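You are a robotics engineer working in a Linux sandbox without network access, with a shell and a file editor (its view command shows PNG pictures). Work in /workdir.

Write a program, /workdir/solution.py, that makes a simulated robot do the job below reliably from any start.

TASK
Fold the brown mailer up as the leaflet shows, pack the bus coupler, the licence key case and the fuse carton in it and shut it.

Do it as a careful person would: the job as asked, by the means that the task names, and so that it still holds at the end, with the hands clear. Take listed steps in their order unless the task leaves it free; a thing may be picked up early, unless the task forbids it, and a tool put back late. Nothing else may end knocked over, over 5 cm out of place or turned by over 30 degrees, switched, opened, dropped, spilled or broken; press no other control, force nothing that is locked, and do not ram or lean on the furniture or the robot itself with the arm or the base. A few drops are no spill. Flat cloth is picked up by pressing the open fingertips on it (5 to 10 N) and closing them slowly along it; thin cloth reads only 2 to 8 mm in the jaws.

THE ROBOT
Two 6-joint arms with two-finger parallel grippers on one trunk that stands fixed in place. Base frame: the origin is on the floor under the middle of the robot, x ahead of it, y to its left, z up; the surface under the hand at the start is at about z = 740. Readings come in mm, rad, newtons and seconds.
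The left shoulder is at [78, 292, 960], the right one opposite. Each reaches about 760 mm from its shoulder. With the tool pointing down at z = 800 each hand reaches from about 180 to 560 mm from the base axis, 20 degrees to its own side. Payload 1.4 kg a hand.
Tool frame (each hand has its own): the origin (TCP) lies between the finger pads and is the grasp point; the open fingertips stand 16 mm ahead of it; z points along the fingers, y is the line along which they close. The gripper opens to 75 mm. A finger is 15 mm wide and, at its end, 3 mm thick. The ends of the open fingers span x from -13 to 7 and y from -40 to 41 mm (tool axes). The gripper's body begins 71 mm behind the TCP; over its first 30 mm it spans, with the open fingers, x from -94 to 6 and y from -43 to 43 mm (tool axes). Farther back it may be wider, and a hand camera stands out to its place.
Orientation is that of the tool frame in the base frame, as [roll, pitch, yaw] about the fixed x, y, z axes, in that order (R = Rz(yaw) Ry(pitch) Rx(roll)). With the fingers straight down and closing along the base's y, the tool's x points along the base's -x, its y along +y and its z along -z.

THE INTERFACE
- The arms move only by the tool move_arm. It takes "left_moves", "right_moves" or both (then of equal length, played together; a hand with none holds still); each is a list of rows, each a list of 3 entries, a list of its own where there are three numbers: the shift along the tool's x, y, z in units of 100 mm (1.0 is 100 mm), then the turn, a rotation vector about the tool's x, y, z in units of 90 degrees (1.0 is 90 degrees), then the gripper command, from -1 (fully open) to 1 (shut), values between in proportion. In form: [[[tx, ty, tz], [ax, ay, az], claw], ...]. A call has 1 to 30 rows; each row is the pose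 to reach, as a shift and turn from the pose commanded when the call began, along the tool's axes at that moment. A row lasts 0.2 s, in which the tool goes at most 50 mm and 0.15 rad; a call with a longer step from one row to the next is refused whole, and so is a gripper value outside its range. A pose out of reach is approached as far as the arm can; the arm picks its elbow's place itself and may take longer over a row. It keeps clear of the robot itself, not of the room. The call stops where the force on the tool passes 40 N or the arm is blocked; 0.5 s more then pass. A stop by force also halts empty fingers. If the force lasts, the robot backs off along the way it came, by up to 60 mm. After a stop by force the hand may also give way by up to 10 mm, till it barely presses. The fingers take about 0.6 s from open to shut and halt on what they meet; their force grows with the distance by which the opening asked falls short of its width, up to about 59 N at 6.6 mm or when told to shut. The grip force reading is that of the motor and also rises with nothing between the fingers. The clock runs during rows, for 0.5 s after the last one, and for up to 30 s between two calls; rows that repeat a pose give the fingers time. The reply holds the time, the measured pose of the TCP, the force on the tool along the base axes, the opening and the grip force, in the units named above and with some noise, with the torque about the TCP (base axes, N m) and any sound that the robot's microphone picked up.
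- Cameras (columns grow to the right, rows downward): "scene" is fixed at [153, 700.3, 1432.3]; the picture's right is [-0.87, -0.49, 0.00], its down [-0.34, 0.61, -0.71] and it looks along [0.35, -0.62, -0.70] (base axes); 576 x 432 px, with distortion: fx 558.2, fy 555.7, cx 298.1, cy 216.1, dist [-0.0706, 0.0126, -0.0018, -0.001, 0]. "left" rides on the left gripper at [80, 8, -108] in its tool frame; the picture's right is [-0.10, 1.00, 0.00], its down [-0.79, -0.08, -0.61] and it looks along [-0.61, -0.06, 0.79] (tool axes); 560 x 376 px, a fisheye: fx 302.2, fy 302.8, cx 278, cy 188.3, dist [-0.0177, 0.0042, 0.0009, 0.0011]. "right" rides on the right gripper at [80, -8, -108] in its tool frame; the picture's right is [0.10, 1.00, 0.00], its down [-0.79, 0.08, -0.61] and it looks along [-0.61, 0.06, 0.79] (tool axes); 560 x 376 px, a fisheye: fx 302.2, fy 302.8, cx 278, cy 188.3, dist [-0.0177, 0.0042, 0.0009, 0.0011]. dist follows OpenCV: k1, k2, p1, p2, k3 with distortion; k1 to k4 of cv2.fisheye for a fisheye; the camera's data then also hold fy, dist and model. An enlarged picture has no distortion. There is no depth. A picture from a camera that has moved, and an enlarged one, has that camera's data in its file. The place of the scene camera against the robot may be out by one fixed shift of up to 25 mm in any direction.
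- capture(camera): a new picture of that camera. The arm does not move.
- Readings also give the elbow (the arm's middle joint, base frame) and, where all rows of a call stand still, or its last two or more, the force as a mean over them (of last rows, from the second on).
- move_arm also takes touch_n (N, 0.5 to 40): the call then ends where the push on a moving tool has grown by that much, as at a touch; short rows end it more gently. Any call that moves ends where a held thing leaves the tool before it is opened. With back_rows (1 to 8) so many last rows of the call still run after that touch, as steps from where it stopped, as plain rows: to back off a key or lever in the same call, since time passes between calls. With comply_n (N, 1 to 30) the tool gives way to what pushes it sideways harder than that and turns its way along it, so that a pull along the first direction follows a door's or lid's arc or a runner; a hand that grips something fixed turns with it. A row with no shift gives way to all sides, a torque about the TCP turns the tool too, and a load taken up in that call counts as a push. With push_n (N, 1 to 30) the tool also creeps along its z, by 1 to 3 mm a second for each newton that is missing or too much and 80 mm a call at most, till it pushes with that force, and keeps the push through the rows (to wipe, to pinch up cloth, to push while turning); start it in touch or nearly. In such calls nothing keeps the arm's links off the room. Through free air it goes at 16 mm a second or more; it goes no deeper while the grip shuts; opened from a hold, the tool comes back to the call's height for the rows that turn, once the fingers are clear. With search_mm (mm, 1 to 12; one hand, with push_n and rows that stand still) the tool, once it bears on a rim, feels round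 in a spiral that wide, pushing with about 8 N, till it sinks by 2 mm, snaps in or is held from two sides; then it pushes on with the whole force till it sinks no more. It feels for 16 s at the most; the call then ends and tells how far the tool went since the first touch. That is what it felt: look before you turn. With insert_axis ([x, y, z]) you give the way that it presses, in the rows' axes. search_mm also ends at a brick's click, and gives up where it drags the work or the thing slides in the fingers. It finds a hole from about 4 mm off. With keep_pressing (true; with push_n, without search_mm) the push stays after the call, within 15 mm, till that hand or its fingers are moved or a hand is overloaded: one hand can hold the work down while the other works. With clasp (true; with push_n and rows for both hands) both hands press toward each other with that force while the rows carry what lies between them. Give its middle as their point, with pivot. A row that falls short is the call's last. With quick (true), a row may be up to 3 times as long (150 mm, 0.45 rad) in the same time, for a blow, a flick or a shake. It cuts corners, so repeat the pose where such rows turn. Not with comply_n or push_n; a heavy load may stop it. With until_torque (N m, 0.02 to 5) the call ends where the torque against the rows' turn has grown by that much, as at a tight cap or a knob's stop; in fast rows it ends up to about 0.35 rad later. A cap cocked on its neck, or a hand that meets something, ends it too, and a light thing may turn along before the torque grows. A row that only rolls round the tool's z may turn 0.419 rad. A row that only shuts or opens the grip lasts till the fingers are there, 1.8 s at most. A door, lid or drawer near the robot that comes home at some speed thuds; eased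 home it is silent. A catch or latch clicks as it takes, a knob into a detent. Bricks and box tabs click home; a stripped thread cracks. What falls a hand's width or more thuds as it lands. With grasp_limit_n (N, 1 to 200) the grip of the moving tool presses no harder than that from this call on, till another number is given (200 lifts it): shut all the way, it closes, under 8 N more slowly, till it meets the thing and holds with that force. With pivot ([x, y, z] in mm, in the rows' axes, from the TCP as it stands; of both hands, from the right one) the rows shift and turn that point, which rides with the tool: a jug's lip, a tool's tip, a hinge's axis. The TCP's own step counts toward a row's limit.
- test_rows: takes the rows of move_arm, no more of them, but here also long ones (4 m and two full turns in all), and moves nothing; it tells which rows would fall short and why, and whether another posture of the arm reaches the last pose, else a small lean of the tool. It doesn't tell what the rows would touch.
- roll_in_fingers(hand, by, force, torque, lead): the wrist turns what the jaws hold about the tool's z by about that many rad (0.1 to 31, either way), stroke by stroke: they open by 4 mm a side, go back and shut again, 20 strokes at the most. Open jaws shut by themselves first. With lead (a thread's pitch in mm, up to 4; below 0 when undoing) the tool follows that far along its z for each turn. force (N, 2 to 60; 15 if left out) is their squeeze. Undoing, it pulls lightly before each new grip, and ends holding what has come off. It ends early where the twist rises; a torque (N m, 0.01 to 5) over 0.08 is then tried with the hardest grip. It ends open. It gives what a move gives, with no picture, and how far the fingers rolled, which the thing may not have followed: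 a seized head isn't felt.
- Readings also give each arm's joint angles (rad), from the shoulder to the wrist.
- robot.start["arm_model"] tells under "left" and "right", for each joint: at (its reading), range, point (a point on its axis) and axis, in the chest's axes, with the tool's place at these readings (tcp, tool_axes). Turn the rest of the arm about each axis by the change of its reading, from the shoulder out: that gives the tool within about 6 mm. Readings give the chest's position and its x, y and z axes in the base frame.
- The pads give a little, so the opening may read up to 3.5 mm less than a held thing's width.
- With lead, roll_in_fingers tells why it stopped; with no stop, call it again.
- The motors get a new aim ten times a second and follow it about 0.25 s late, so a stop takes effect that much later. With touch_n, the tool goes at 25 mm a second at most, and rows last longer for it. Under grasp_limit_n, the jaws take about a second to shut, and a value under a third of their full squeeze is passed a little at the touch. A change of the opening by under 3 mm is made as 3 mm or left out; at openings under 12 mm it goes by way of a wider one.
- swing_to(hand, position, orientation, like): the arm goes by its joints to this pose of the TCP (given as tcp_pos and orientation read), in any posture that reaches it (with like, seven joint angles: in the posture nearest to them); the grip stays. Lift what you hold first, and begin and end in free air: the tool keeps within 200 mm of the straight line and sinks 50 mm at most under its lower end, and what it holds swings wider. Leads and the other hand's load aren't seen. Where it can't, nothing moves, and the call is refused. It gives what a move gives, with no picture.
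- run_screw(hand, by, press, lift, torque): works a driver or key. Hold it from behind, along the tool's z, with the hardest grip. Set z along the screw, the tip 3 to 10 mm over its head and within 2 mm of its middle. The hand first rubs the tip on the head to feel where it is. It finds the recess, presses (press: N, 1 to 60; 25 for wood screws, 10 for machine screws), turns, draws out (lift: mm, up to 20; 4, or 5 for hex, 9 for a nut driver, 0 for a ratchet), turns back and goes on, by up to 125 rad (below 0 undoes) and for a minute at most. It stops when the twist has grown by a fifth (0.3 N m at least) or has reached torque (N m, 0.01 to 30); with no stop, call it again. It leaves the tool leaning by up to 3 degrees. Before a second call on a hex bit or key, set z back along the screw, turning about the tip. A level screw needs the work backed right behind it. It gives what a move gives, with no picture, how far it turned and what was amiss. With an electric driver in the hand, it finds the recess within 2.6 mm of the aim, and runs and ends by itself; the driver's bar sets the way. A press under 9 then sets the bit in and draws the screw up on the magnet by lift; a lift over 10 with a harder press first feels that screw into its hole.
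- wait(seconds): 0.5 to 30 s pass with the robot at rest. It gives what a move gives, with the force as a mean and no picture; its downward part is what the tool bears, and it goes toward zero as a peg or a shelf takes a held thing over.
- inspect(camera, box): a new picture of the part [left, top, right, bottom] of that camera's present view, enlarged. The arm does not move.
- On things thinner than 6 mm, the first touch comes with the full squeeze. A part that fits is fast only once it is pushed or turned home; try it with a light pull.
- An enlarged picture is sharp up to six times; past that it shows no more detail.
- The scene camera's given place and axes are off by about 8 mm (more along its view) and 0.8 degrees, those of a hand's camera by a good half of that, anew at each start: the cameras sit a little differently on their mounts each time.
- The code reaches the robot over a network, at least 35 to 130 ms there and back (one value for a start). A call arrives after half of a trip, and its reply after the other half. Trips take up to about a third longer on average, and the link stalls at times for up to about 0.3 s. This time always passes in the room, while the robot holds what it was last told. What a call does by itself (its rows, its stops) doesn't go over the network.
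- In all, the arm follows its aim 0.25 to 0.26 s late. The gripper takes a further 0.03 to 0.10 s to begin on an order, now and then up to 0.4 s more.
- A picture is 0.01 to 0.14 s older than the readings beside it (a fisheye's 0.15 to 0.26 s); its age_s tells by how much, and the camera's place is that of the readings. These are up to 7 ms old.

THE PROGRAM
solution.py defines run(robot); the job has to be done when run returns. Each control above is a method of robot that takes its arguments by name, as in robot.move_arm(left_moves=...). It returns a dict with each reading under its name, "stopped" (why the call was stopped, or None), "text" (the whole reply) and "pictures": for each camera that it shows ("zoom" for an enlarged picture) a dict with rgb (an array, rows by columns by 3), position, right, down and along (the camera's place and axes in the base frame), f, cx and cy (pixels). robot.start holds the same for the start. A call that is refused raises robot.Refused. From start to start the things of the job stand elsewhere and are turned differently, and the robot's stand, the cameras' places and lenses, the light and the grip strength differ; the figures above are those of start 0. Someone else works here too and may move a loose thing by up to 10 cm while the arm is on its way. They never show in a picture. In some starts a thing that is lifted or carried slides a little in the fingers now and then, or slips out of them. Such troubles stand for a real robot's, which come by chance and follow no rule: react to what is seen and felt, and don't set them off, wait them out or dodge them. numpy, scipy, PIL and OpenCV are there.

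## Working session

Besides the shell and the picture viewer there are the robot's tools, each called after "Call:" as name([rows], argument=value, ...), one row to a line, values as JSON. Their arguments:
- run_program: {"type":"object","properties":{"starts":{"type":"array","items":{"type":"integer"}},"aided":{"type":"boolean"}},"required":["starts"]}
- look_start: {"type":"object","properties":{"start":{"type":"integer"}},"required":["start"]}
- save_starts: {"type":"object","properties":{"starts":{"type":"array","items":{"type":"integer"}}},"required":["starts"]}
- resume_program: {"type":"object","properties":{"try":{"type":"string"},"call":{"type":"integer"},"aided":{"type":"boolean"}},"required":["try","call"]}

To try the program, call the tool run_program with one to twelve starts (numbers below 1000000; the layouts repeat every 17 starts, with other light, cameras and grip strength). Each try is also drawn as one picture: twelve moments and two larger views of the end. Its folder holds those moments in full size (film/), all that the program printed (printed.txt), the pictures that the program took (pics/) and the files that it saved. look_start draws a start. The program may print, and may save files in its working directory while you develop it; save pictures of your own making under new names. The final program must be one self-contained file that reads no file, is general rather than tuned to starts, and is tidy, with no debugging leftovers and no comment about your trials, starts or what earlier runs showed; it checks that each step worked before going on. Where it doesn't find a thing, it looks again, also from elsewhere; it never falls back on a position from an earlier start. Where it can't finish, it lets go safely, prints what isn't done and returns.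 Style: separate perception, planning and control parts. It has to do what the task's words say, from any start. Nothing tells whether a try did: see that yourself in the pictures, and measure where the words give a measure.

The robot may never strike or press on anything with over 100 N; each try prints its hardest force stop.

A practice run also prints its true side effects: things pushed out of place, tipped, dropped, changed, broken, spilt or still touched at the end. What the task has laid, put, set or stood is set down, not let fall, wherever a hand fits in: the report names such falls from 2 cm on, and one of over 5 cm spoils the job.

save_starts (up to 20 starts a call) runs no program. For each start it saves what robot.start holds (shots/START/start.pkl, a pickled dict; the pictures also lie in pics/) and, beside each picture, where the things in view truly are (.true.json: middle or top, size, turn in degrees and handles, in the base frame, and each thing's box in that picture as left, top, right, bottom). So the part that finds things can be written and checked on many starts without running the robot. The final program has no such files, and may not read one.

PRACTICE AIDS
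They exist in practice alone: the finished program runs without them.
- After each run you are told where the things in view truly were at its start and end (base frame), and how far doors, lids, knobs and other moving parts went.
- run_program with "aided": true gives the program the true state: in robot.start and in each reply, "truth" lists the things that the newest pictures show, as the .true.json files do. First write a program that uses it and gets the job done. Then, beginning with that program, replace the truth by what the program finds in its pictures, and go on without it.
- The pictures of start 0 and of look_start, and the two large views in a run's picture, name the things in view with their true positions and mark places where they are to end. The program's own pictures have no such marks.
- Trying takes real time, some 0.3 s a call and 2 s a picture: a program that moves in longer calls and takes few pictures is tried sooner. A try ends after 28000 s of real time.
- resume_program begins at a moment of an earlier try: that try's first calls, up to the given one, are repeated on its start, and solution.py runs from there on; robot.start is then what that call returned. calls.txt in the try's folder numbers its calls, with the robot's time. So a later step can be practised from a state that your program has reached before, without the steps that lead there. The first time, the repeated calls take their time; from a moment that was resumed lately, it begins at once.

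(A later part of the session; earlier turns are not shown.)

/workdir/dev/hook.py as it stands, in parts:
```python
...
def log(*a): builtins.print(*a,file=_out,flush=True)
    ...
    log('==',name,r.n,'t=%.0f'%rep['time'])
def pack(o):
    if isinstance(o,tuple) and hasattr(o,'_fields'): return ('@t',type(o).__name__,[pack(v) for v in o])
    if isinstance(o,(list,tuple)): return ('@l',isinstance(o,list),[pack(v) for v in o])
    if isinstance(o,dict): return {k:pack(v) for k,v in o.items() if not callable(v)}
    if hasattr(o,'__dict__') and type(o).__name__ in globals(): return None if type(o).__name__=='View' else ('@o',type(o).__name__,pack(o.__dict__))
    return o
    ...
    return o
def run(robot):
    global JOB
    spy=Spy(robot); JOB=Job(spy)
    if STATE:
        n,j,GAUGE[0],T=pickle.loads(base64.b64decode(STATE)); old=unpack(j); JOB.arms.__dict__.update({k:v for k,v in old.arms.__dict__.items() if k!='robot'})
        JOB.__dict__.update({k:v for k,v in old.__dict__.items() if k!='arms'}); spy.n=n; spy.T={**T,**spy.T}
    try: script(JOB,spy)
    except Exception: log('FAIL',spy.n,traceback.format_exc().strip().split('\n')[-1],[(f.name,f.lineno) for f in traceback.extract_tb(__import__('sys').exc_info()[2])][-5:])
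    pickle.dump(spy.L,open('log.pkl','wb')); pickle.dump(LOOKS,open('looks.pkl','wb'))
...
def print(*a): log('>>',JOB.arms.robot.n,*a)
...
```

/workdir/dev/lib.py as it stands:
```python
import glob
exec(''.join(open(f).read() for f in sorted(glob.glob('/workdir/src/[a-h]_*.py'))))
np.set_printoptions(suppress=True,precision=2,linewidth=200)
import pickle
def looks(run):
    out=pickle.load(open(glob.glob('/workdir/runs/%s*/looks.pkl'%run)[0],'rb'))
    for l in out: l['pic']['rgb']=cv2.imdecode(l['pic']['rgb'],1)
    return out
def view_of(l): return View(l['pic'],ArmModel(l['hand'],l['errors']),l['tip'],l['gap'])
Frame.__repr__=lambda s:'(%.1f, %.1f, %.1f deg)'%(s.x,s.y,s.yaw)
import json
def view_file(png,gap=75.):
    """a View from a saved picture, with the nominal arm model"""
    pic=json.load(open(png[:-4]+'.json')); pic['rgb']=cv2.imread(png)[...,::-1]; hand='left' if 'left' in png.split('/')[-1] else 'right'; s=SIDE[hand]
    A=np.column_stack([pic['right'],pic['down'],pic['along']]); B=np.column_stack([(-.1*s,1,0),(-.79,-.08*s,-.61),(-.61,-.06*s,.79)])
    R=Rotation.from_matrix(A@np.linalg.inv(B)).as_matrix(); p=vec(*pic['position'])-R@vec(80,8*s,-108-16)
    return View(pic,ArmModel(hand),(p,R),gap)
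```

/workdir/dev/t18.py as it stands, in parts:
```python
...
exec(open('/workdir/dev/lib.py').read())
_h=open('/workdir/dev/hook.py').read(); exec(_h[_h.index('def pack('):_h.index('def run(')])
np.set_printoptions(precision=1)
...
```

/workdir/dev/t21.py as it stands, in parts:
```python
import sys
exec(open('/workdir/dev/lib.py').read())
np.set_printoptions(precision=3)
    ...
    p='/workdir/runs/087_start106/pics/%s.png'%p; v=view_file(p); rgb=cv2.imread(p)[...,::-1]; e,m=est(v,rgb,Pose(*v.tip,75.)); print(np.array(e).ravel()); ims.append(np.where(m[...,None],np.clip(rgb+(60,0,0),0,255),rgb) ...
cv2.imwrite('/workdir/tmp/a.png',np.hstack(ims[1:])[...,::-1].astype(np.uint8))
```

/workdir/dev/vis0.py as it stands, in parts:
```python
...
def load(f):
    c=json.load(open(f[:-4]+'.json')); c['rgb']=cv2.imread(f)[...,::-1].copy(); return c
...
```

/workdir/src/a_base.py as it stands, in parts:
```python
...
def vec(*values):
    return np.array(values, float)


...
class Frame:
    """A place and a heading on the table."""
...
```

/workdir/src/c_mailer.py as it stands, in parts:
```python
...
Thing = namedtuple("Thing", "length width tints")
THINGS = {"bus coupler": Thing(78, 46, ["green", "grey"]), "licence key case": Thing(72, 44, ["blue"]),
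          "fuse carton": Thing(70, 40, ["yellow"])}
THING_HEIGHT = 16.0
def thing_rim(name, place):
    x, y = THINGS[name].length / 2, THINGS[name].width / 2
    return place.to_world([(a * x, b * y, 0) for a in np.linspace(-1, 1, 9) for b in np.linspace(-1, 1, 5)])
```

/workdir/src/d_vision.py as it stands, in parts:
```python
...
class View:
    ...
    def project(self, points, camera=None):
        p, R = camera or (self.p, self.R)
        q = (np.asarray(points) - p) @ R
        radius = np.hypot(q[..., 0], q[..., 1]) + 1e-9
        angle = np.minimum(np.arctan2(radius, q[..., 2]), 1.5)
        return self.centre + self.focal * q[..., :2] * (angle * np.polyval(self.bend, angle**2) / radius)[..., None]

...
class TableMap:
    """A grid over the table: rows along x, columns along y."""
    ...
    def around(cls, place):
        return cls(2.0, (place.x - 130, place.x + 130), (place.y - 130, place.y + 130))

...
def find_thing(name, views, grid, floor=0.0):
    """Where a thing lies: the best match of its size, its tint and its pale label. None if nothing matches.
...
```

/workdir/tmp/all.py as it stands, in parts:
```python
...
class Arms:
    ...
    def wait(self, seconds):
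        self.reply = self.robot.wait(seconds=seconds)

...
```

```bash
cd /workdir && mkdir -p tmp && cat > tmp/tilt.py <<'E'
import sys,glob,pickle,numpy as np
for d in sorted(glob.glob('/workdir/runs/092*')+glob.glob('/workdir/runs/08[1456]*')):
    try: L=pickle.load(open(d+'/log.pkl','rb'))
    except: continue
    out=[]
    for i,(n,r) in enumerate(L):
        if i<2 or i+3>=len(L): continue
        for h,o in (('left','right'),('right','left')):
            z=lambda k,h:L[k][1][h+'_tcp_pos'][2]
            if 1<r[h+'_gripper_width']<6 and 7<z(i,h)-z(i-1,h)<16 and z(i,h)<830 and abs(z(i,o)-z(i-1,o))<2 and z(i,o)<860 and 40<z(i,o)-z(i+1,o)<65:
                t=[ [t['tilt'] for t in L[k][1].get('truth',[]) if t['name']=='brown mailer'] for k in (i,i+1,i+2)]
                out.append('%d %s g%.0f w%.1f t%s'%(n,h[0],r[h+'_grip_force'],r[h+'_gripper_width'],max(sum(t,[]),default=None)))
    print(d[14:],' | '.join(out))
E
python3 tmp/tilt.py
```

```text
081_start17 236 r g59 w2.4 t11 | 267 l g59 w2.4 t11
081_start18 232 r g50 w2.6 t11 | 263 l g50 w2.5 t11
081_start19 246 r g58 w2.5 t11 | 277 l g57 w2.5 t11
081_start20 246 r g57 w2.4 t11 | 277 l g57 w2.4 t11
081_start21 248 r g58 w2.6 t11 | 279 l g58 w2.6 t12
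081_start22 246 r g54 w2.6 t11 | 277 l g54 w2.6 t11
081_start23 256 r g53 w2.5 t11
081_start26 222 r g58 w2.5 t12 | 253 l g58 w2.5 t11
081_start27 244 r g54 w2.6 t11 | 275 l g54 w2.4 t11
081_start31 212 r g56 w2.5 t11 | 243 l g55 w2.8 t1 | 283 l g56 w2.5 t12
081_start32 224 r g55 w2.5 t11 | 255 l g55 w2.5 t11
081_start33 236 r g56 w2.5 t11 | 267 l g56 w2.5 t11
084_start34 212 r g59 w2.5 t11 | 243 l g59 w2.5 t11
084_start35 256 r g50 w2.5 t11 | 287 l g50 w2.5 t11
084_start36 273 r g58 w2.4 t11
084_start37 234 r g57 w2.5 t12 | 265 l g57 w2.5 t11
084_start38 224 r g58 w2.6 t11 | 288 l g58 w2.6 t11
084_start39 272 r g53 w2.5 t12 | 315 l g54 w2.5 t11
084_start40 247 r g53 w2.5 t11 | 278 l g53 w2.5 t11
084_start41 236 r g60 w2.5 t11
084_start43 234 r g58 w2.6 t11 | 265 l g58 w2.6 t11
084_start44 232 r g54 w2.7 t11 | 263 l g54 w2.4 t12
084_start49 248 r g55 w2.5 t11 | 279 l g55 w2.5 t11
084_start50 272 r g56 w2.5 t11 | 303 l g56 w2.5 t11
086_start51 212 r g59 w2.6 t11 | 245 l g58 w2.6 t11
086_start52 253 r g50 w2.6 t11 | 318 l g50 w2.6 t11
086_start53 246 r g58 w2.6 t11 | 279 l g58 w2.6 t11
086_start54 294 r g57 w2.5 t11 | 358 l g57 w2.5 t11
086_start55 254 r g58 w2.6 t11 | 287 l g59 w2.6 t11
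086_start56 258 r g54 w2.6 t11 | 289 l g54 w2.4 t11
086_start57 267 r g53 w2.4 t11
086_start60 222 r g58 w2.5 t11 | 253 l g58 w2.5 t11
086_start61 232 r g54 w2.6 t11 | 297 l g54 w2.6 t11
086_start65 212 r g56 w2.4 t11 | 243 l g56 w2.7 t11
086_start66 224 r g54 w2.5 t11 | 255 l g55 w2.7 t11
086_start67 272 r g56 w2.5 t11 | 367 l g56 w2.5 t11
092_start112 247 r g55 w2.6 t12 | 280 l g54 w2.4 t11
092_start113 225 r g55 w2.7 t11 | 256 l g55 w2.7 t11
092_start114 248 r g58 w2.6 t11 | 279 l g58 w2.4 t11
092_start115 272 r g52 w2.6 t11 | 303 l g52 w2.6 t11
092_start116 213 r g56 w2.6 t11 | 244 l g56 w2.6 t11
092_start117 226 r g55 w2.4 t11 | 257 l g54 w2.7 t11
092_start118 237 r g56 w2.4 t11 | 270 l g56 w2.4 t11
092_start119 225 r g59 w2.5 t12 | 256 l g59 w2.5 t11
092_start123 237 r g58 w2.4 t11 | 268 l g58 w2.4 t11
092_start125 247 r g53 w2.6 t11 | 278 l g53 w2.6 t1
```

```bash
cd /workdir/dev && python3 lg.py 092_start125 299 312 F,B,rwt,row,riw,rfe,lfe 2>&1 | cut -c1-200; echo; python3 lg.py 092_start125 325 346 F,B,rwt,row,riw,rfe,lfe 2>&1 | cut -c1-200; echo; python3 lg.py 081_start31 237 248 F,B,rwt,row,riw,rfe,lfe 2>&1 | cut -c1-200; echo;  python3 lg.py 092_start123 263 272 F,B,rwt,row,riw,rfe,lfe 2>&1 | cut -c1-200
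```

```text
299  l[-71 139 161] F[0 -1 -1] g60 | B=84 F=86 lfe=89 rfe=72 | [0 0] 0 
300  l[-67 37 48] F[0 -1 -1] g60 | B=84 F=86 lfe=89 rfe=72 | [0 0] 0 
301  l[-55 36 47] F[0 0 0] g3 | B=84 F=86 lfe=89 rfe=72 | [ 0 -1] 0 
302  l[-54 39 45] F[-1 0 -15] g3 | B=84 F=87 lfe=89 rfe=72 | [0 0] 0 
303  l[-55 39 45] F[ 0 0 -15] g3 r[-26 -277 80] F[0 1 -1] g0 | B=84 F=88 lfe=89 rfe=72 riw=0 | [0 0] 0 
304  l[-56 48 55] F[0 0 1] g3 r[-26 -276 80] F[0 1 -1] g0 | B=84 F=88 lfe=89 rfe=72 riw=0 rwt=1 | [-3  2] 0 tilt 11
305  l[-56 49 55] F[0 0 1] g3 r[-26 -257 28] F[0 1 -1] g0 | B=84 F=88 lfe=89 rfe=72 riw=0 rwt=1 | [-3  2] 0 tilt 11
306  l[-56 49 55] F[0 0 1] g3 r[-27 -212 26] F[0 0 0] g0 | B=84 F=88 lfe=89 riw=0 row=0 rwt=1 | [-3  2] 0 tilt 11
307  l[-56 39 45] F[-1 0 -15] g3 r[-27 -212 26] F[0 0 0] g0 | B=84 F=88 lfe=89 rfe=72 riw=6 row=12 rwt=7 | [0 0] 0 
308  l[-56 39 45] F[-1 0 -15] g3 r[-26 -94 114] F[0 0 -1] g0 | B=84 F=87 lfe=89 rfe=74 row=3 | [0 0] 0 
310  l[-56 40 45] F[-1 0 -15] g3 r[25 -81 29] F[1 0 0] g29 | B=84 F=87 lfe=89 rfe=81 row=3 rwt=29 | [0 0] 1 
311  l[-56 40 45] F[-1 0 -15] g3 r[27 -86 29] F[-1 0 1] g0 | B=84 F=87 lfe=89 rfe=82 row=3 rwt=29 | [0 0] 1 
312  l[-57 41 42] F[0 0 1] g22 r[26 -86 29] F[-1 0 1] g0 | F=87 lfe=89 rfe=82 row=4 rwt=29 | [-11   1] 2 

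325  l[-73 135 160] F[0 0 -1] g60 | B=84 F=87 lfe=89 rfe=82 | [0 0] 0 
326  l[-67 33 48] F[0 0 -1] g60 | B=84 F=87 lfe=89 rfe=82 | [0 0] 0 
327  l[-55 34 47] F[0 0 0] g3 | B=84 F=87 lfe=89 rfe=82 | [-1  0] 0 
328  l[-48 50 47] F[0 1 -2] g3 | B=84 F=88 lfe=89 rfe=82 | [ 4 15] 0 tilt 1
329  l[-49 53 45] F[-1 1 -14] g3 | B=84 F=88 lfe=89 rfe=82 | [ 4 15] 0 
330  l[-49 53 45] F[-1 1 -14] g3 r[ 19 -214 188] F[0 0 0] g75 | B=84 F=88 lfe=89 rfe=82 | [ 4 15] 0 
332  l[-49 53 45] F[-1 1 -14] g3 r[-11 -122 213] F[0 0 1] g75 | B=84 F=88 lfe=89 rfe=82 | [ 4 15] 0 
334  l[-49 53 45] F[-1 1 -14] g3 r[-50 -183 199] F[0 0 0] g75 | B=84 F=88 lfe=89 rfe=82 | [ 4 16] 0 
336  l[-49 53 45] F[-1 1 -14] g3 | B=84 F=88 lfe=89 rfe=82 | [ 4 16] 0 
337  l[-49 53 45] F[ 0 1 -14] g3 r[-23 -263 80] F[1 1 -1] g0 | B=84 F=88 lfe=89 rfe=82 riw=-1 | [ 4 16] 0 
338  l[-48 67 55] F[0 0 1] g3 r[-22 -263 80] F[0 1 0] g0 | B=84 F=88 lfe=89 rfe=82 riw=-1 | [ 5 26] 1 tilt 10
339  l[-48 67 55] F[0 0 1] g3 r[-22 -244 27] F[0 1 0] g0 | B=84 F=88 lfe=89 rfe=82 riw=-1 rwt=29 | [ 5 27] 1 tilt 10
340  l[-48 67 55] F[0 0 1] g3 r[-23 -199 26] F[0 -1 0] g0 | B=84 F=88 lfe=89 rfe=82 riw=-1 row=4 rwt=29 | [ 5 27] 1 tilt 10
341  l[-49 59 45] F[ 0 0 -16] g3 r[-23 -199 26] F[0 -1 0] g0 | B=84 F=88 lfe=89 rfe=82 riw=-1 row=4 rwt=29 | [ 6 24] 1 
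342  l[-48 59 45] F[ 0 0 -16] g3 r[-23 -81 113] F[0 0 0] g0 | B=84 F=88 lfe=89 rfe=82 row=4 | [ 6 24] 1 
344  l[-48 59 45] F[ 0 0 -15] g3 r[30 -67 30] F[0 0 0] g29 | F=88 lfe=89 rfe=82 row=4 rwt=29 | [ 6 24] 1 
345  l[-48 58 45] F[-1 1 -15] g3 r[31 -64 31] F[0 -2 1] g2 | B=84 F=88 lfe=89 rfe=89 row=4 rwt=29 | [ 7 23] 1 
346  l[-49 59 43] F[0 0 1] g22 r[31 -65 30] F[-1 -2 2] g2 | B=84 F=85 lfe=89 rfe=90 row=4 rwt=29 | [ 4 19] 3 

237  | lfe=89 rfe=89 riw=0 row=0 rwt=1 | [0 0] 0 
238  l[-72 143 161] F[0 -1 -2] g60 | B=84 F=87 lfe=89 rfe=89 | [0 0] 0 
239  l[-67 42 48] F[0 0 -2] g60 | B=84 F=87 lfe=89 rfe=89 | [0 0] 0 
240  l[-55 41 47] F[0 0 -1] g2 | B=84 F=87 lfe=89 rfe=89 | [0 0] 0 
241  l[-55 43 45] F[ 0 -1 -15] g2 | B=84 F=88 lfe=89 rfe=89 | [0 0] 0 
242  l[-56 43 45] F[ 0 -1 -15] g2 r[-28 -269 82] F[0 0 0] g0 | B=84 F=88 lfe=89 rfe=89 riw=0 | [0 0] 0 
243  l[-56 52 56] F[0 0 1] g3 r[-30 -269 81] F[-1 0 0] g0 | B=84 F=88 lfe=89 rfe=89 riw=0 | [-1 13] 0 tilt 1
244  l[-56 52 56] F[0 0 2] g2 r[-28 -253 29] F[0 2 -1] g0 | B=84 F=88 lfe=89 riw=0 rwt=1 | [-1 13] 0 tilt 1
245  l[-56 52 56] F[0 0 1] g2 r[-30 -206 27] F[0 0 0] g0 | B=84 F=88 lfe=89 riw=0 row=0 rwt=1 | [-1 13] 0 tilt 1
246  l[-57 45 42] F[ 0 0 -14] g2 r[-30 -206 28] F[0 0 0] g0 | B=84 F=88 lfe=89 rfe=88 riw=0 row=0 rwt=1 | [ 0 -3] 1 
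247  l[-57 45 42] F[ 0 0 -14] g2 r[-28 -91 113] F[1 2 0] g0 | B=84 F=88 lfe=89 rfe=88 row=0 | [ 0 -3] 1 

263  l[-69 141 161] F[0 -1 -1] g60 | B=84 F=87 lfe=89 rfe=89 | [0 0] 0 
264  l[-63 38 48] F[0 0 -1] g60 | B=84 F=87 lfe=89 rfe=89 | [0 0] 0 
265  l[-53 39 47] F[0 0 -1] g2 | B=84 F=87 lfe=89 rfe=89 | [0 0] 1 
266  l[-54 41 45] F[ 0 -1 -15] g2 | B=84 F=88 lfe=89 rfe=89 | [0 0] 0 
267  l[-54 41 45] F[ 0 -1 -15] g2 r[-25 -274 79] F[0 0 0] g0 | B=84 F=88 lfe=89 rfe=89 riw=0 | [0 0] 0 
268  l[-53 50 56] F[0 0 1] g2 r[-25 -274 79] F[0 0 0] g0 | B=84 F=88 lfe=89 rfe=89 riw=0 rwt=1 | [0 2] 1 tilt 11
269  l[-53 50 56] F[0 0 1] g2 r[-24 -254 29] F[0 1 -1] g0 | B=84 F=88 lfe=89 rfe=89 riw=0 rwt=1 | [0 2] 1 tilt 11
270  l[-53 50 56] F[0 0 1] g2 r[-25 -209 27] F[-1 -1 0] g0 | B=84 F=88 lfe=89 rfe=89 riw=0 row=0 rwt=1 | [0 2] 1 tilt 11
271  l[-54 42 45] F[ 0 -1 -15] g2 r[-25 -209 26] F[-1 -1 0] g0 | B=84 F=88 lfe=89 rfe=89 riw=6 row=11 rwt=7 | [2 1] 0 
272  l[-54 42 45] F[ 0 -1 -16] g2 r[-25 -92 112] F[-1 0 0] g0 | F=88 lfe=89 rfe=89 riw=6 row=84 rwt=6 | [2 1] 0 
```

```bash
cd /workdir
sed -n 150,260p src/e_plan.py; grep -n "class Rest\|def rest_of" -A22 src/*.py | head -50; cat dev/lib.py
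```

```text
        lean = np.clip((np.linalg.norm(out) - 400) * 0.2, 0, 38)
        poses[hand] = Pose(tip, tool_axes(-lean, s * 20, -s * 60))
    return poses


def drag_stroke(start, end, down=4.0):
    """Paths on which the fingertips, pressing on the blank, slide it from one frame to another."""
    steps = [drag_poses(between(start, end, t), CARD) for t in np.linspace(0, 1, 9)]
    paths = {}
    for hand in HANDS:
        pulls = np.gradient([step[hand].p for step in steps], axis=0)
        paths[hand] = [step[hand]._replace(force=down * (TABLE_FRICTION * pull / np.linalg.norm(pull) - vec(0, 0, 1)))
                       for step, pull in zip(steps, pulls)]
    return paths


class Flap:
    """Fingertip poses at a flap that reaches out toward a hand, hinged at a distance from the middle."""

    def __init__(self, hand, frame, hinge, length, width, along=0.0, preload=3.2):
        self.hand, self.s, self.frame = hand, SIDE[hand], frame
        self.hinge, self.length, self.width, self.along, self.preload = hinge, length, width, along, preload

    def at(self, out, up, lean, inward=0.0, upward=0.0):
        axes = tool_axes(np.interp(lean, (45, 70), (-10, -22)), self.s * lean)
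        return self.frame.pose(self.along, self.s * (self.hinge + out), up, axes, 0.0, (0, -self.s * inward, upward))

    def around(self, radius, angle, lean, behind=0.0, onward=0.0, endwise=0.0):
        """On the outer face of the flap when it stands at angle, pushing it onward and toward its hinge."""
        c, s = cosd(angle), sind(angle)
        return self.at(radius * c + behind * s, CARD / 2 + radius * s - behind * c, lean,
                       onward * s + endwise * c, onward * c - endwise * s)

    def cornered(self, pose, lean, tilt, spin):
        """The pose with the fingertips tilted and spun, so that one of their corners leads."""
        return pose._replace(R=self.frame.R @ tool_axes(tilt, self.s * lean, self.s * spin))

    def locate(self, pose):
        """Distance out from the hinge and height of a pose."""
        local = self.frame.to_local(pose.p)
        return self.s * local[1] - self.hinge, local[2]


def round_lid(work):
    """The left hand's way round the upright lid to the middle of the mailer, while that lies sideways."""
    return [work.pose(-120, y, 200, tool_axes(-10)) for y in (250, 0)]


class Ear:
    """Fingertip poses low on the outer face of an ear; end is 1 for the back wall and -1 for the front wall."""
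    HEIGHT = 13.0

    def __init__(self, hand, box, end, wall_angle):
        self.box, self.s, self.end = box, SIDE[hand], end
        self.inward = vec(-end * sind(wall_angle), 0, cosd(wall_angle))
        self.foot = vec(end * (BASE_X + self.HEIGHT * cosd(wall_angle)), self.s * EAR_Y, CARD / 2 + self.HEIGHT)
        self.axes = tool_axes(-32, self.s * 55) if end > 0 else tool_axes(-10, self.s * 48)

    def behind(self, angle, share=1.0):
        """Past the right angle the fingertips slide outward on the ear, which keeps them from bending its wall back."""
        side = vec(0, self.s, 0)
        along, onward = cosd(angle) * side + sind(angle) * self.inward, cosd(angle) * self.inward - sind(angle) * side
        radius = np.interp(angle, (0, 30, 90, 120, 145), (41, 35, 23, 27, 37))
        clearance = CARD / 2 + 2 + 6 * abs(cosd(angle))
        push = share * np.interp(angle, (0, 20, 90, 135, 150), (0, 1.0, 2.6, 2.2, 5.5 if self.end > 0 else 2.6))
        force = push * (onward + np.interp(angle, (80, 130, 150), (0, 0.8, 0.45)) * along)
        return self.box.pose(*(self.foot + radius * along - clearance * onward), self.axes, 0.0, force)


def behind_back(hand, box, angle, radius=50):
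    """The fingertips, coming from the side, on the outer face of the back wall when it stands at angle."""
    s, c, n = SIDE[hand], cosd(angle), sind(angle)
    push = np.interp(angle, (75, 98), (0, 2.6))
    return box.pose(BASE_X + radius * c + 8 * n, s * 62, CARD / 2 + radius * n - 8 * c, tool_axes(2, s * 63), 0.0,
                    (-push * n, 0, push * c))


def tilted(pose, box, hand, angle):
    """Where a pose goes when the mailer is tilted about the foot of one side, so that this hand's side rises."""
    turn = from_rotvec(np.radians(angle) * SIDE[hand] * box.R[:, 0])
    foot = box.to_world((0, -SIDE[hand] * BASE_Y, 0))
    return pose._replace(p=foot + turn @ (pose.p - foot) + vec(0, 0, 4), R=turn @ pose.R)


def straddle(hand, box, outer, inner, force=(0, 0)):
    """The open jaws with their tips at two points (out from the middle, up) of a side wall's cross-section."""
    s, outer, inner = SIDE[hand], vec(*outer), vec(*inner)
    (out, up), span = (outer + inner) / 2, outer - inner
    axes = tool_axes(-25, s * np.degrees(np.arctan2(-span[1], span[0])))
    return box.pose(-15, s * out, up, axes, min(np.linalg.norm(span), MAX_GAP), (0, s * force[0], force[1]))


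def roll_path(hand, box):
    """One fingertip backs the outer wall while the other takes the inner wall round and down."""
    steps = [((93, 45), (60, 110), (-2, -1)), ((92, 47), (42, 96), (-2, -1.5)), ((92, 48), (34, 76), (-1, -2)),
             ((91, 45), (38, 56), (0, -2)), ((91, 36), (50, 36), (0, -2)), ((91, 30), (62, 30), (0, -2))]
    return [*(straddle(hand, box, *step) for step in steps), wall_pinch(hand, box, 30, 29, out=77)]


def behind_side(hand, box, angle):
    """The open jaws with one fingertip behind the outer wall, which stands at angle, and the other high above it."""
    outer = vec(BASE_Y + 45 * cosd(angle) + 9 * sind(angle), 45 * sind(angle) - 9 * cosd(angle))
    return straddle(hand, box, outer, outer + (-33, 65))


def wall_pinch(hand, box, up, gap, down=0.0, out=85.0):
    """The jaws across a side wall, leaning so far that the palm can come down on the wall's top."""
    s = SIDE[hand]
    return box.pose(28, s * out, up, tool_axes(-44, -s * 2), gap, (0, 0, -down))


src/c_mailer.py:62:def rest_of(crease):
src/c_mailer.py-63-    return RESTS[crease.split()[-1]]
src/c_mailer.py-64-
src/c_mailer.py-65-
src/c_mailer.py-66-def possible_angles(crease):
src/c_mailer.py-67-    return range(-15, 94 if crease.endswith(("lid", "outer")) else 121, 4)
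src/c_mailer.py-68-
src/c_mailer.py-69-
src/c_mailer.py-70-def fold(angles):
src/c_mailer.py-71-    """For each panel, the turn and shift that take it from the flat blank to these crease angles."""
src/c_mailer.py-72-    places = {}
src/c_mailer.py-73-    for name, panel in PANELS.items():
src/c_mailer.py-74-        if panel.parent is None:
src/c_mailer.py-75-            places[name] = np.eye(3), np.zeros(3)
src/c_mailer.py-76-            continue
src/c_mailer.py-77-        R, t = places[panel.parent]
src/c_mailer.py-78-        turn = from_rotvec(np.radians(angles.get(name, 0.0)) * vec(*panel.axis, 0))
src/c_mailer.py-79-        hinge = vec(*panel.hinge, CARD / 2)
src/c_mailer.py-80-        places[name] = R @ turn, t + R @ (hinge - turn @ hinge)
src/c_mailer.py-81-    return places
src/c_mailer.py-82-
src/c_mailer.py-83-
src/c_mailer.py-84-def crease_moment(length, angle):
import glob
exec(''.join(open(f).read() for f in sorted(glob.glob('/workdir/src/[a-h]_*.py'))))
np.set_printoptions(suppress=True,precision=2,linewidth=200)
import pickle
def looks(run):
    out=pickle.load(open(glob.glob('/workdir/runs/%s*/looks.pkl'%run)[0],'rb'))
    for l in out: l['pic']['rgb']=cv2.imdecode(l['pic']['rgb'],1)
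    return out
def view_of(l): return View(l['pic'],ArmModel(l['hand'],l['errors']),l['tip'],l['gap'])
Frame.__repr__=lambda s:'(%.1f, %.1f, %.1f deg)'%(s.x,s.y,s.yaw)
import json
def view_file(png,gap=75.):
    """a View from a saved picture, with the nominal arm model"""
    pic=json.load(open(png[:-4]+'.json')); pic['rgb']=cv2.imread(png)[...,::-1]; hand='left' if 'left' in png.split('/')[-1] else 'right'; s=SIDE[hand]
    A=np.column_stack([pic['right'],pic['down'],pic['along']]); B=np.column_stack([(-.1*s,1,0),(-.79,-.08*s,-.61),(-.61,-.06*s,.79)])
    R=Rotation.from_matrix(A@np.linalg.inv(B)).as_matrix(); p=vec(*pic['position'])-R@vec(80,8*s,-108-16)
    return View(pic,ArmModel(hand),(p,R),gap)
```

```bash
cd /workdir && sed -n 1,215p src/d_vision.py
```

```text
# ======================================================================================
# Perception
# ======================================================================================

class View:
    """A picture of a hand camera: where the camera was, and what its colours tell."""

    def __init__(self, picture, model, tip, gap):
        self.hand, self.tip = model.hand, tip
        axes = np.column_stack([picture["right"], picture["down"], picture["along"]])
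        self.read = vec(*picture["position"]), Rotation.from_matrix(axes).as_matrix()
        self.p, self.R = model.true_camera(tip, self.read)
        self.focal = vec(picture["f"], picture["fy"])
        self.centre = vec(picture["cx"], picture["cy"])
        self.bend = [*picture["dist"][::-1], 1.0]
        self.height, self.width = picture["rgb"].shape[:2]
        gripper = silhouette(self, gripper_corners(Pose(*model.true_tip(*tip), gap)))
        self._sort_colours(picture["rgb"], gripper)
        self.hidden = self._robot_parts(gripper)
        self.evidence = ((2 * self.card - 1) * (1 - self.hidden)).astype(np.float32)

    def _sort_colours(self, rgb, gripper):
        """The gripper's dark grey body in the lower part of the picture tells what is neutral."""
        smooth = gaussian_filter(rgb.astype(np.float32), (0.6, 0.6, 0)) + 4
        body = smooth[-100:-4][gripper[-100:-4] > 0]
        body = body[body.sum(axis=1) <= np.percentile(body.sum(axis=1), 80)]
        self.rgb = smooth / np.exp(np.median(np.log(body / body[:, 1:2]), axis=0)).astype(np.float32)
        log = np.log(self.rgb)
        self.red, self.yellow = log[..., 0] - log[..., 1], log[..., 1] - log[..., 2]
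        self.table = ramp(self.red, -0.03, -0.1) * ramp(self.yellow, 0.04, 0.12) * ramp(self.red, -0.36, -0.28)
        light = self.rgb.mean(axis=2)
        self.light = light / np.average(light, weights=self.table + 1e-3)
        self.card = (ramp(self.red, 0.0, 0.09) * ramp(self.yellow, 0.08, 0.16) * ramp(self.yellow, 0.75, 0.55)
                     * ramp(self.light, 0.22, 0.38))
        self.pale = (ramp(self.red, -0.16, -0.08) * ramp(self.red, 0.12, 0.08) * ramp(self.yellow, 0.4, 0.25)
                     * ramp(self.light, 1.2, 1.4))
        self.tints = {"green": ramp(self.red, -0.28, -0.42) * ramp(self.yellow, 0.15, 0.3),
                      "blue": ramp(self.red + self.yellow, -0.3, -0.6),
                      "yellow": ramp(self.yellow, 0.45, 0.75) * ramp(self.red, -0.15, 0.0),
                      "grey": ramp(np.abs(self.red + 0.03), 0.15, 0.1) * ramp(np.abs(self.yellow + 0.05), 0.18, 0.13)}

    def _robot_parts(self, gripper):
        """Grey patches that reach in from the picture's rim and are dark or lie where the gripper is."""
        grey = (self.tints["grey"] > 0.5) & ((self.light < 0.72) | (cv2.dilate(gripper, np.ones((21, 21))) > 0))
        grey = cv2.morphologyEx(grey.astype(np.uint8), cv2.MORPH_OPEN, np.ones((5, 5)))
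        patches = cv2.connectedComponents(cv2.dilate(grey, np.ones((7, 7))))[1]
        at_rim = np.concatenate([patches[0], patches[-1], patches[:, 0], patches[:, -1]])
        return np.isin(patches, at_rim[at_rim > 0]).astype(np.float32)

    def project(self, points, camera=None):
        p, R = camera or (self.p, self.R)
        q = (np.asarray(points) - p) @ R
        radius = np.hypot(q[..., 0], q[..., 1]) + 1e-9
        angle = np.minimum(np.arctan2(radius, q[..., 2]), 1.5)
        return self.centre + self.focal * q[..., :2] * (angle * np.polyval(self.bend, angle**2) / radius)[..., None]

    def shows(self, pixels, margin=4):
        return np.all((pixels >= margin) & (pixels < vec(self.width, self.height) - margin - 1), axis=-1)

    @staticmethod
    def sample(image, pixels, order=1):
        return map_coordinates(image, [pixels[..., 1], pixels[..., 0]], order=order, mode="nearest")


def silhouette(view, bodies):
    """The pixels that some convex bodies cover."""
    mask = np.zeros((view.height, view.width), np.uint8)
    for points in bodies:
        cv2.fillConvexPoly(mask, cv2.convexHull(np.round(16 * view.project(points)).astype(np.int32)), 1, shift=4)
    return mask


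class TableMap:
    """A grid over the table: rows along x, columns along y."""

    def __init__(self, cell, x_range=(0, 900), y_range=(-620, 620)):
        self.cell = cell
        x, y = np.meshgrid(np.arange(*x_range, cell), np.arange(*y_range, cell), indexing="ij")
        self.points = np.stack([x, y, np.full(x.shape, TABLE_Z)], axis=-1)

    @classmethod
    def around(cls, place):
        return cls(2.0, (place.x - 130, place.x + 130), (place.y - 130, place.y + 130))

    def paint(self, view, image, height=0.0):
        """A layer of a picture laid on the table, and which cells the picture shows."""
        pixels = view.project(self.points + vec(0, 0, height))
        steep = np.linalg.norm(self.points - view.p, axis=-1) < 2.2 * (view.p[2] - TABLE_Z)
        seen = steep & view.shows(pixels) & (view.sample(view.hidden, pixels, 0) == 0)
        return view.sample(image, pixels), seen

    def mosaic(self, views, layer, height):
        """A layer of several pictures laid on the table; those taken from most nearly above count most."""
        total, weights = 0.0, 1e-9
        for view in views:
            values, seen = self.paint(view, layer(view), height)
            weight = seen / (1 + (np.linalg.norm(self.points[..., :2] - view.p[:2], axis=-1) / 150)**6)
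            total, weights = total + weight * values, weights + weight
        return total / weights


def find_thing(name, views, grid, floor=0.0):
    """Where a thing lies: the best match of its size, its tint and its pale label. None if nothing matches.

    A thing that has turned over shows no label, so its size has to match better; grey alone counts only on bare table.
    """
    thing = THINGS[name]
    tints = [grid.mosaic(views, lambda view: view.tints[tint], floor + THING_HEIGHT / 2) for tint in thing.tints]
    label = grid.mosaic(views, lambda view: view.pale, floor + THING_HEIGHT / 2)
    table = grid.mosaic(views, lambda view: view.table, floor)
    body = cv2.morphologyEx(np.max([*tints, label], axis=0), cv2.MORPH_CLOSE, np.ones(2 * [int(15 / grid.cell)]))
    offsets = TableMap(grid.cell, (-60, 61), (-60, 61)).points
    best = (0.6, None)
    for yaw in range(-90, 90, 4):
        beyond = np.max(np.abs(offsets @ rot_z(yaw))[..., :2] - (thing.length / 2, thing.width / 2), axis=-1)
        top, around = ramp(beyond, 3, -3), ramp(beyond, 0, 9) * ramp(beyond, 18, 15)
        distinct = np.maximum(ramp(mean_under(tints[0], top), 0.02, 0.07),
                              ramp(mean_under(tints[-1], top) * mean_under(table, around), 0.4, 0.55))
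        labelled = ramp(mean_under(label, top), 0.01, 0.04)
        score = (mean_under(body, top) - mean_under(body, around)) * distinct * (0.77 + 0.23 * labelled)
        at = np.unravel_index(np.argmax(score), score.shape)
        if score[at] > best[0]:
            best = score[at], Frame(*grid.points[at][:2], yaw)
    return best[1]


def mean_under(image, shape):
    return cv2.filter2D(image, -1, shape / shape.sum(), borderType=cv2.BORDER_CONSTANT)


def bare_share(name, view, place):
    """The share of a thing's top where the picture shows bare table instead."""
    pixels = view.project(place.origin + 0.8 * (thing_rim(name, place) - place.origin) + vec(0, 0, THING_HEIGHT))
    shown = view.shows(pixels) & (view.sample(view.hidden, pixels, 0) == 0)
    return view.sample(view.table, pixels)[shown].sum() / max(shown.sum(), 1)


class Room:
    """The table's front edge, and what stands on the table apart from the flat blank and the things to pack."""

    def __init__(self, views, blank, things):
        grid = TableMap(4.0)
        table, seen = np.array([grid.paint(view, view.table) for view in views]).transpose(1, 0, 2, 3)
        bare = np.max(table * seen, axis=0) > 0.5
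        self.edge = grid.points[np.argmax(bare.sum(axis=1) > 40), 0, 0]
        taken = cv2.morphologyEx((seen.any(axis=0) & ~bare).astype(np.uint8), cv2.MORPH_OPEN, np.ones((3, 3)))
        points = grid.points[(taken > 0) & (grid.points[..., 0] > self.edge + 12)]
        known = np.vstack([*placed_plates(blank, {}), *(thing_rim(*thing) for thing in things.items())])
        self.standing = points[~on_blank(blank.to_local(points)) & (distances(points, known) > 16)] + vec(0, 0, 45)


def search_blank(views):
    """The rough place of the flat blank: the best match of its shape to the card in the pictures."""
    grid = TableMap(8.0)
    evidence = np.zeros(grid.points.shape[:2], np.float32)
    for view in views:
        card, seen = grid.paint(view, view.card)
        evidence += seen * (2 * card - 1)
    offsets = TableMap(grid.cell, (-328, 329), (-328, 329)).points
    best = (-np.inf, None)
    for yaw in range(0, 360, 4):
        local = (offsets @ rot_z(yaw))[..., :2]
        shape = on_blank(local.reshape(-1, 2)).reshape(local.shape[:2]).astype(np.float32)
        score = cv2.filter2D(evidence, -1, 2 * shape - cv2.dilate(shape, np.ones((9, 9))),
                             borderType=cv2.BORDER_CONSTANT)
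        at = np.unravel_index(np.argmax(score), score.shape)
        if score[at] > best[0]:
            best = score[at], Frame(*grid.points[at][:2], yaw)
    return best[1]


def find_rim(view, pixels, outward, reach):
    """Near each pixel, the place where card ends in the outward direction, and whether it does."""
    steps = np.arange(-reach - 2, reach + 2.01, 0.5)
    lines = pixels[:, None] + steps[None, :, None] * outward[:, None]
    card = view.sample(view.card, lines)
    drop = edge = card[:, :-8] - card[:, 8:]
    if reach <= 4:
        red = view.sample(view.rgb[..., 0], lines)
        edge = (red[:, 3:-5] - red[:, 5:-3]) * (drop > 0.3)
    rows, at = np.arange(len(pixels)), np.clip(np.argmax(edge, axis=1), 1, edge.shape[1] - 2)
    before, peak, after = edge[rows, at - 1], edge[rows, at], edge[rows, at + 1]
    shift = steps[4:-4][at] + 0.5 * np.clip((before - after) / (2 * (before - 2 * peak + after) - 1e-9), -1, 1)
    found = pixels + shift[:, None] * outward
    return found, view.shows(found) & (drop[rows, at] > 0.4) & (view.sample(view.hidden, found, 0) == 0)


def pixel_normals(view, points, normals, camera=None):
    """Pixels of points on level rims, and the direction across the rim at each."""
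    pixels = view.project(points, camera)
    along = view.project(points + np.cross((0, 0, 1), normals), camera) - pixels
    across = along[:, ::-1] * (1, -1) / (np.linalg.norm(along, axis=1, keepdims=True) + 1e-9)
    return pixels, across * np.sign(np.sum(across * (view.project(points + normals, camera) - pixels), 1))[:, None]


def robust_step(residuals, size, scale, damping):
    """One Gauss-Newton step from zero that gives little weight to residuals beyond scale."""
    r = residuals(np.zeros(size))
    J = np.column_stack([(residuals(0.1 * unit) - r) / 0.1 for unit in np.eye(size)])
    weights = 1 / (1 + (r / scale)**2)
    return -np.linalg.solve(J.T @ (J * weights[:, None]) + damping * np.eye(size), J.T @ (weights * r))


Sighting = namedtuple("Sighting", "hand tip read p R")


def sight_blank(view, guess):
    """The camera's place and axes in the frame of the flat blank; None if its outline doesn't fit."""
    points, normals = BLANK_RIM
    p, R = guess.to_local(view.p), guess.R.T @ view.R
    for reach in (30, 24, 16, 10, 6, 4, 3, 3):
        pixels, across = pixel_normals(view, points, normals, (p, R))
        found, good = find_rim(view, pixels, across, reach)
        if good.sum() < 60:
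```

```bash
cd /workdir && sed -n 48,64p src/c_mailer.py; cat > tmp/fa.py <<'E'
exec(open('/workdir/dev/lib.py').read())
_h=open('/workdir/dev/hook.py').read(); exec(_h[_h.index('def pack('):_h.index('def run(')])
ims=[]
for run,n in (('092_start125',61),('092_start117',61),('092_start118',61)):
    Ls=looks(run); 
    for i,l in enumerate(Ls):
        if abs(l['n']-n)<=2 and l['n']<=n:
            v=view_of(l)
            if l['n']<n:
                t=l['T']['bus coupler']; place=find_thing('bus coupler',[v],TableMap.around(Frame(t['centre'][0],t['centre'][1],0))); print(run,place,t['centre'],t['yaw'])
            im=l['pic']['rgb'][...,::-1].copy()
            px=v.project(place.origin + 0.8 * (thing_rim('bus coupler', place) - place.origin) + vec(0, 0, THING_HEIGHT))
            for p in px: cv2.circle(im,tuple(int(x) for x in p),1,(0,0,255),-1)
            ims.append(np.hstack([im,cv2.cvtColor((v.table*255).astype(np.uint8),cv2.COLOR_GRAY2BGR)[::2,::2].repeat(2,0)]))
cv2.imwrite('/workdir/tmp/a.png',cv2.resize(np.vstack([np.hstack(ims[i:i+2]) for i in range(0,len(ims),2)]),None,fx=.8,fy=.8))
E
python3 tmp/fa.py
```

```text
                                             [(x, s * y) for x, y in outline])
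    return panels


PANELS = make_panels()
SHUT = dict.fromkeys(PANELS, 90.0)
SMALL_FLAPS = [name for name in PANELS if name.endswith(("front", "ear", "wing", "tuck"))]

# Where a folded crease comes to rest, and the least angle that will do for the steps after it.
Rest = namedtuple("Rest", "usual least")
RESTS = {"back": Rest(85, 60), "front": Rest(83, 55), "ear": Rest(88, 72), "outer": Rest(90, 72), "top": Rest(90, 65),
         "inner": Rest(90, 65), "wing": Rest(91, 80), "tuck": Rest(66, 54), "lid": Rest(90, 80)}


def rest_of(crease):
    return RESTS[crease.split()[-1]]

092_start125 (362.0, -239.0, 14.0 deg) [350.0, -237.0, 748.0] -165.0
092_start117 (619.0, -155.0, 22.0 deg) [613.0, -157.0, 748.0] 20.0
092_start118 (277.0, -300.0, -86.0 deg) [287.0, -300.0, 748.0] 95.0
```

View /workdir/tmp/a.png

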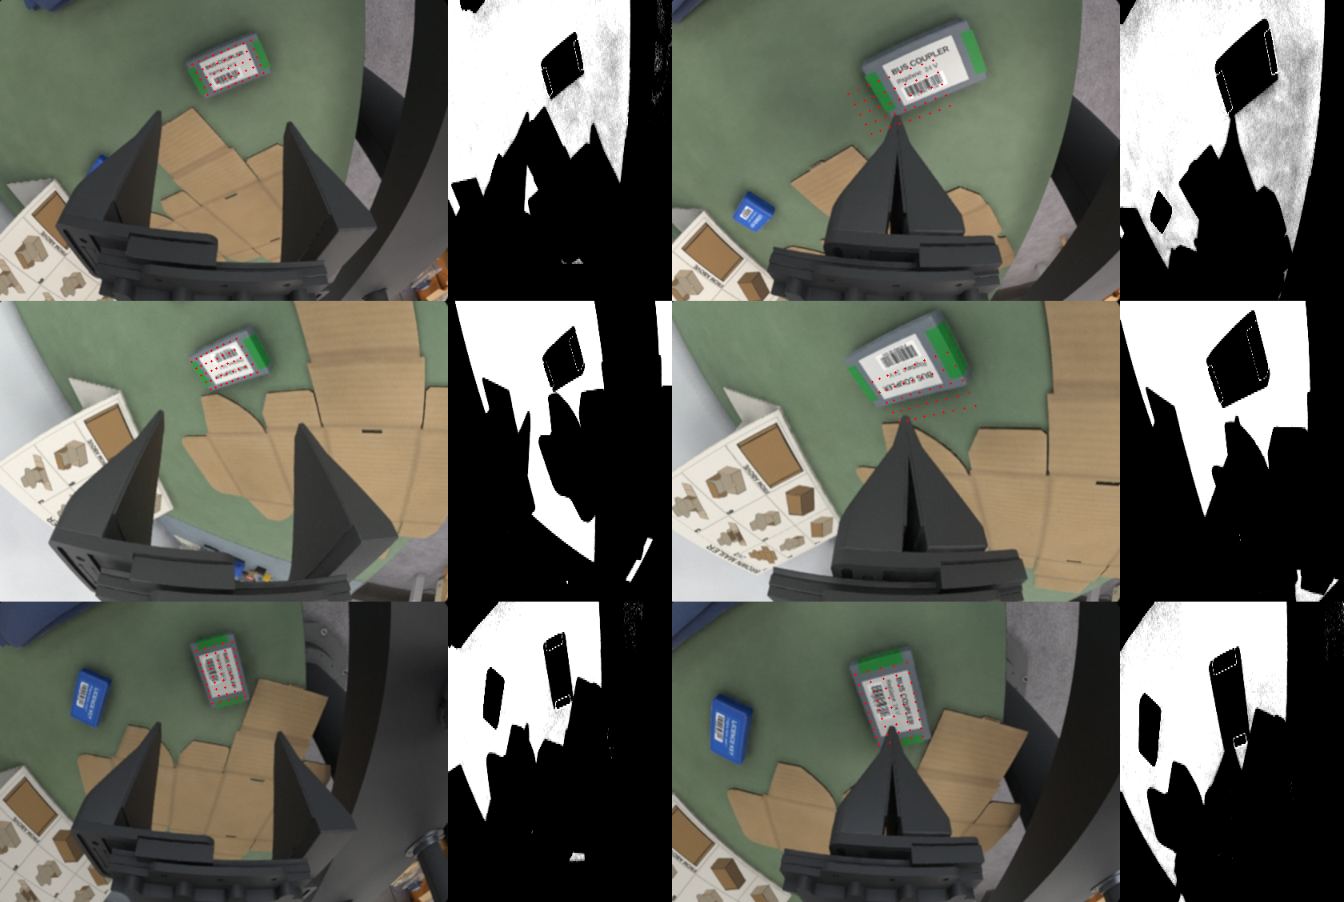

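```bash
cd /workdir && cat > solution.py <<'E'
def run(robot):
    robot.wait(seconds=0.5)
    for c in ("left","right"): robot.capture(camera=c)
E
```

```text
(no output)
```

Call:
resume_program(try="092_start125", call=282, aided=true)

```text
start 125: the program ran to its end; ended at 639 s after 3 calls; force stops 0; side effects: parcel box front is still touched; picture: runs/093_start125/film.png
truly, at the start (base frame, mm): brown mailer middle [346.0, 41.0, 741.0], turned -66.0 degrees; bus coupler middle [350.0, -237.0, 748.0], turned -165.0 degrees; brown mailer inside top [350.0, 43.0, 743.0], turned -66.0 degrees; licence key case middle [571.0, -109.0, 748.0], turned 35.0 degrees; fuse carton middle [446.0, 303.0, 748.0], turned 32.0 degrees; brown mailer left outer wall middle [295.0, 154.0, 741.0], turned to -0.0 degrees (shut 90.0, open 0.0); brown mailer right front ear middle [312.0, -92.0, 741.0], turned to -0.0 degrees (shut 90.0, open 0.0); brown mailer left wall top middle [279.0, 190.0, 741.0], turned to -0.0 degrees (shut 90.0, open 0.0); brown mailer left front ear middle [224.0, 104.0, 741.0], turned to -0.0 degrees (shut 90.0, open 0.0); brown mailer left inner wall middle [264.0, 224.0, 741.0], turned to -0.0 degrees (shut 90.0, open 0.0); brown mailer left back ear middle [380.0, 174.0, 741.0], turned to 0.0 degrees (shut 90.0, open 0.0); brown mailer right outer wall middle [397.0, -72.0, 741.0], turned to -0.0 degrees (shut 90.0, open 0.0); brown mailer right wall top middle [413.0, -107.0, 741.0], turned to -0.0 degrees (shut 90.0, open 0.0); brown mailer right inner wall middle [428.0, -142.0, 741.0], turned to -0.0 degrees (shut 90.0, open 0.0); brown mailer front wall middle [267.0, 6.0, 741.0], turned to 0.0 degrees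 (shut 90.0, open 0.0); brown mailer back wall middle [425.0, 77.0, 741.0], turned to -0.0 degrees (shut 90.0, open 0.0)
truly, at the end (base frame, mm): brown mailer middle [392.0, -12.0, 742.0], turned -90.0 degrees; bus coupler middle [294.0, -287.0, 748.0], turned -161.0 degrees; licence key case middle [609.0, -217.0, 748.0], turned 34.0 degrees; fuse carton middle [518.0, 361.0, 748.0], turned 31.0 degrees; brown mailer left front ear middle [362.0, 74.0, 777.0], turned to 89.4 degrees (shut 90.0, open 0.0); brown mailer front wall middle [339.0, -11.0, 777.0], turned to 87.8 degrees (shut 90.0, open 0.0); brown mailer left wall top middle [391.0, 74.0, 813.0], turned to 90.6 degrees (shut 90.0, open 0.0); brown mailer left inner wall middle [392.0, 70.0, 779.0], turned to 88.8 degrees (shut 90.0, open 0.0); brown mailer left outer wall middle [392.0, 77.0, 778.0], turned to 89.6 degrees (shut 90.0, open 0.0); brown mailer right front ear middle [361.0, -97.0, 777.0], turned to 89.4 degrees (shut 90.0, open 0.0); brown mailer left back ear middle [424.0, 73.0, 779.0], turned to 89.4 degrees (shut 90.0, open 0.0); brown mailer right lid wing middle [452.0, -115.0, 863.0], turned to -0.3 degrees (shut 90.0, open 0.0); brown mailer right back ear middle [423.0, -99.0, 779.0], turned to 84.7 degrees (shut 90.0, open 0.0); brown mailer back wall middle [446.0, -12.0, 779.0], turned to 84.7 degrees (shut 90.0, open 0.0); brown mailer right outer wall middle [392.0, -136.0, 743.0], turned to 0.8 degrees (shut 90.0, open 0.0); brown mailer lid middle [453.0, -12.0, 864.0], turned to -0.2 degrees (shut 90.0, open 0.0)
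truly, parts that move: brown mailer left outer wall turns from 90 (shut) to 0 (open) degrees: -0 at the start, -0 to 90.3 on the way, 89.6 at the end; brown mailer right front ear turns from 90 (shut) to 0 (open) degrees: -0 at the start, -8.9 to 152.3 on the way, 89.4 at the end; brown mailer left wall top turns from 90 (shut) to 0 (open) degrees: -0 at the start, -0 to 94.5 on the way, 90.6 at the end; brown mailer left front ear turns from 90 (shut) to 0 (open) degrees: -0 at the start, -8.9 to 157.5 on the way, 89.4 at the end; brown mailer left inner wall turns from 90 (shut) to 0 (open) degrees: -0 at the start, -0 to 111.2 on the way, 88.8 at the end; brown mailer left back ear turns from 90 (shut) to 0 (open) degrees: 0 at the start, -26.7 to 149.6 on the way, 89.4 at the end; brown mailer right outer wall turns from 90 (shut) to 0 (open) degrees: -0 at the start, -0 to 9.5 on the way, 0.8 at the end; brown mailer right wall top turns from 90 (shut) to 0 (open) degrees: -0 at the start, -0 to 1.3 on the way, 0.8 at the end
```

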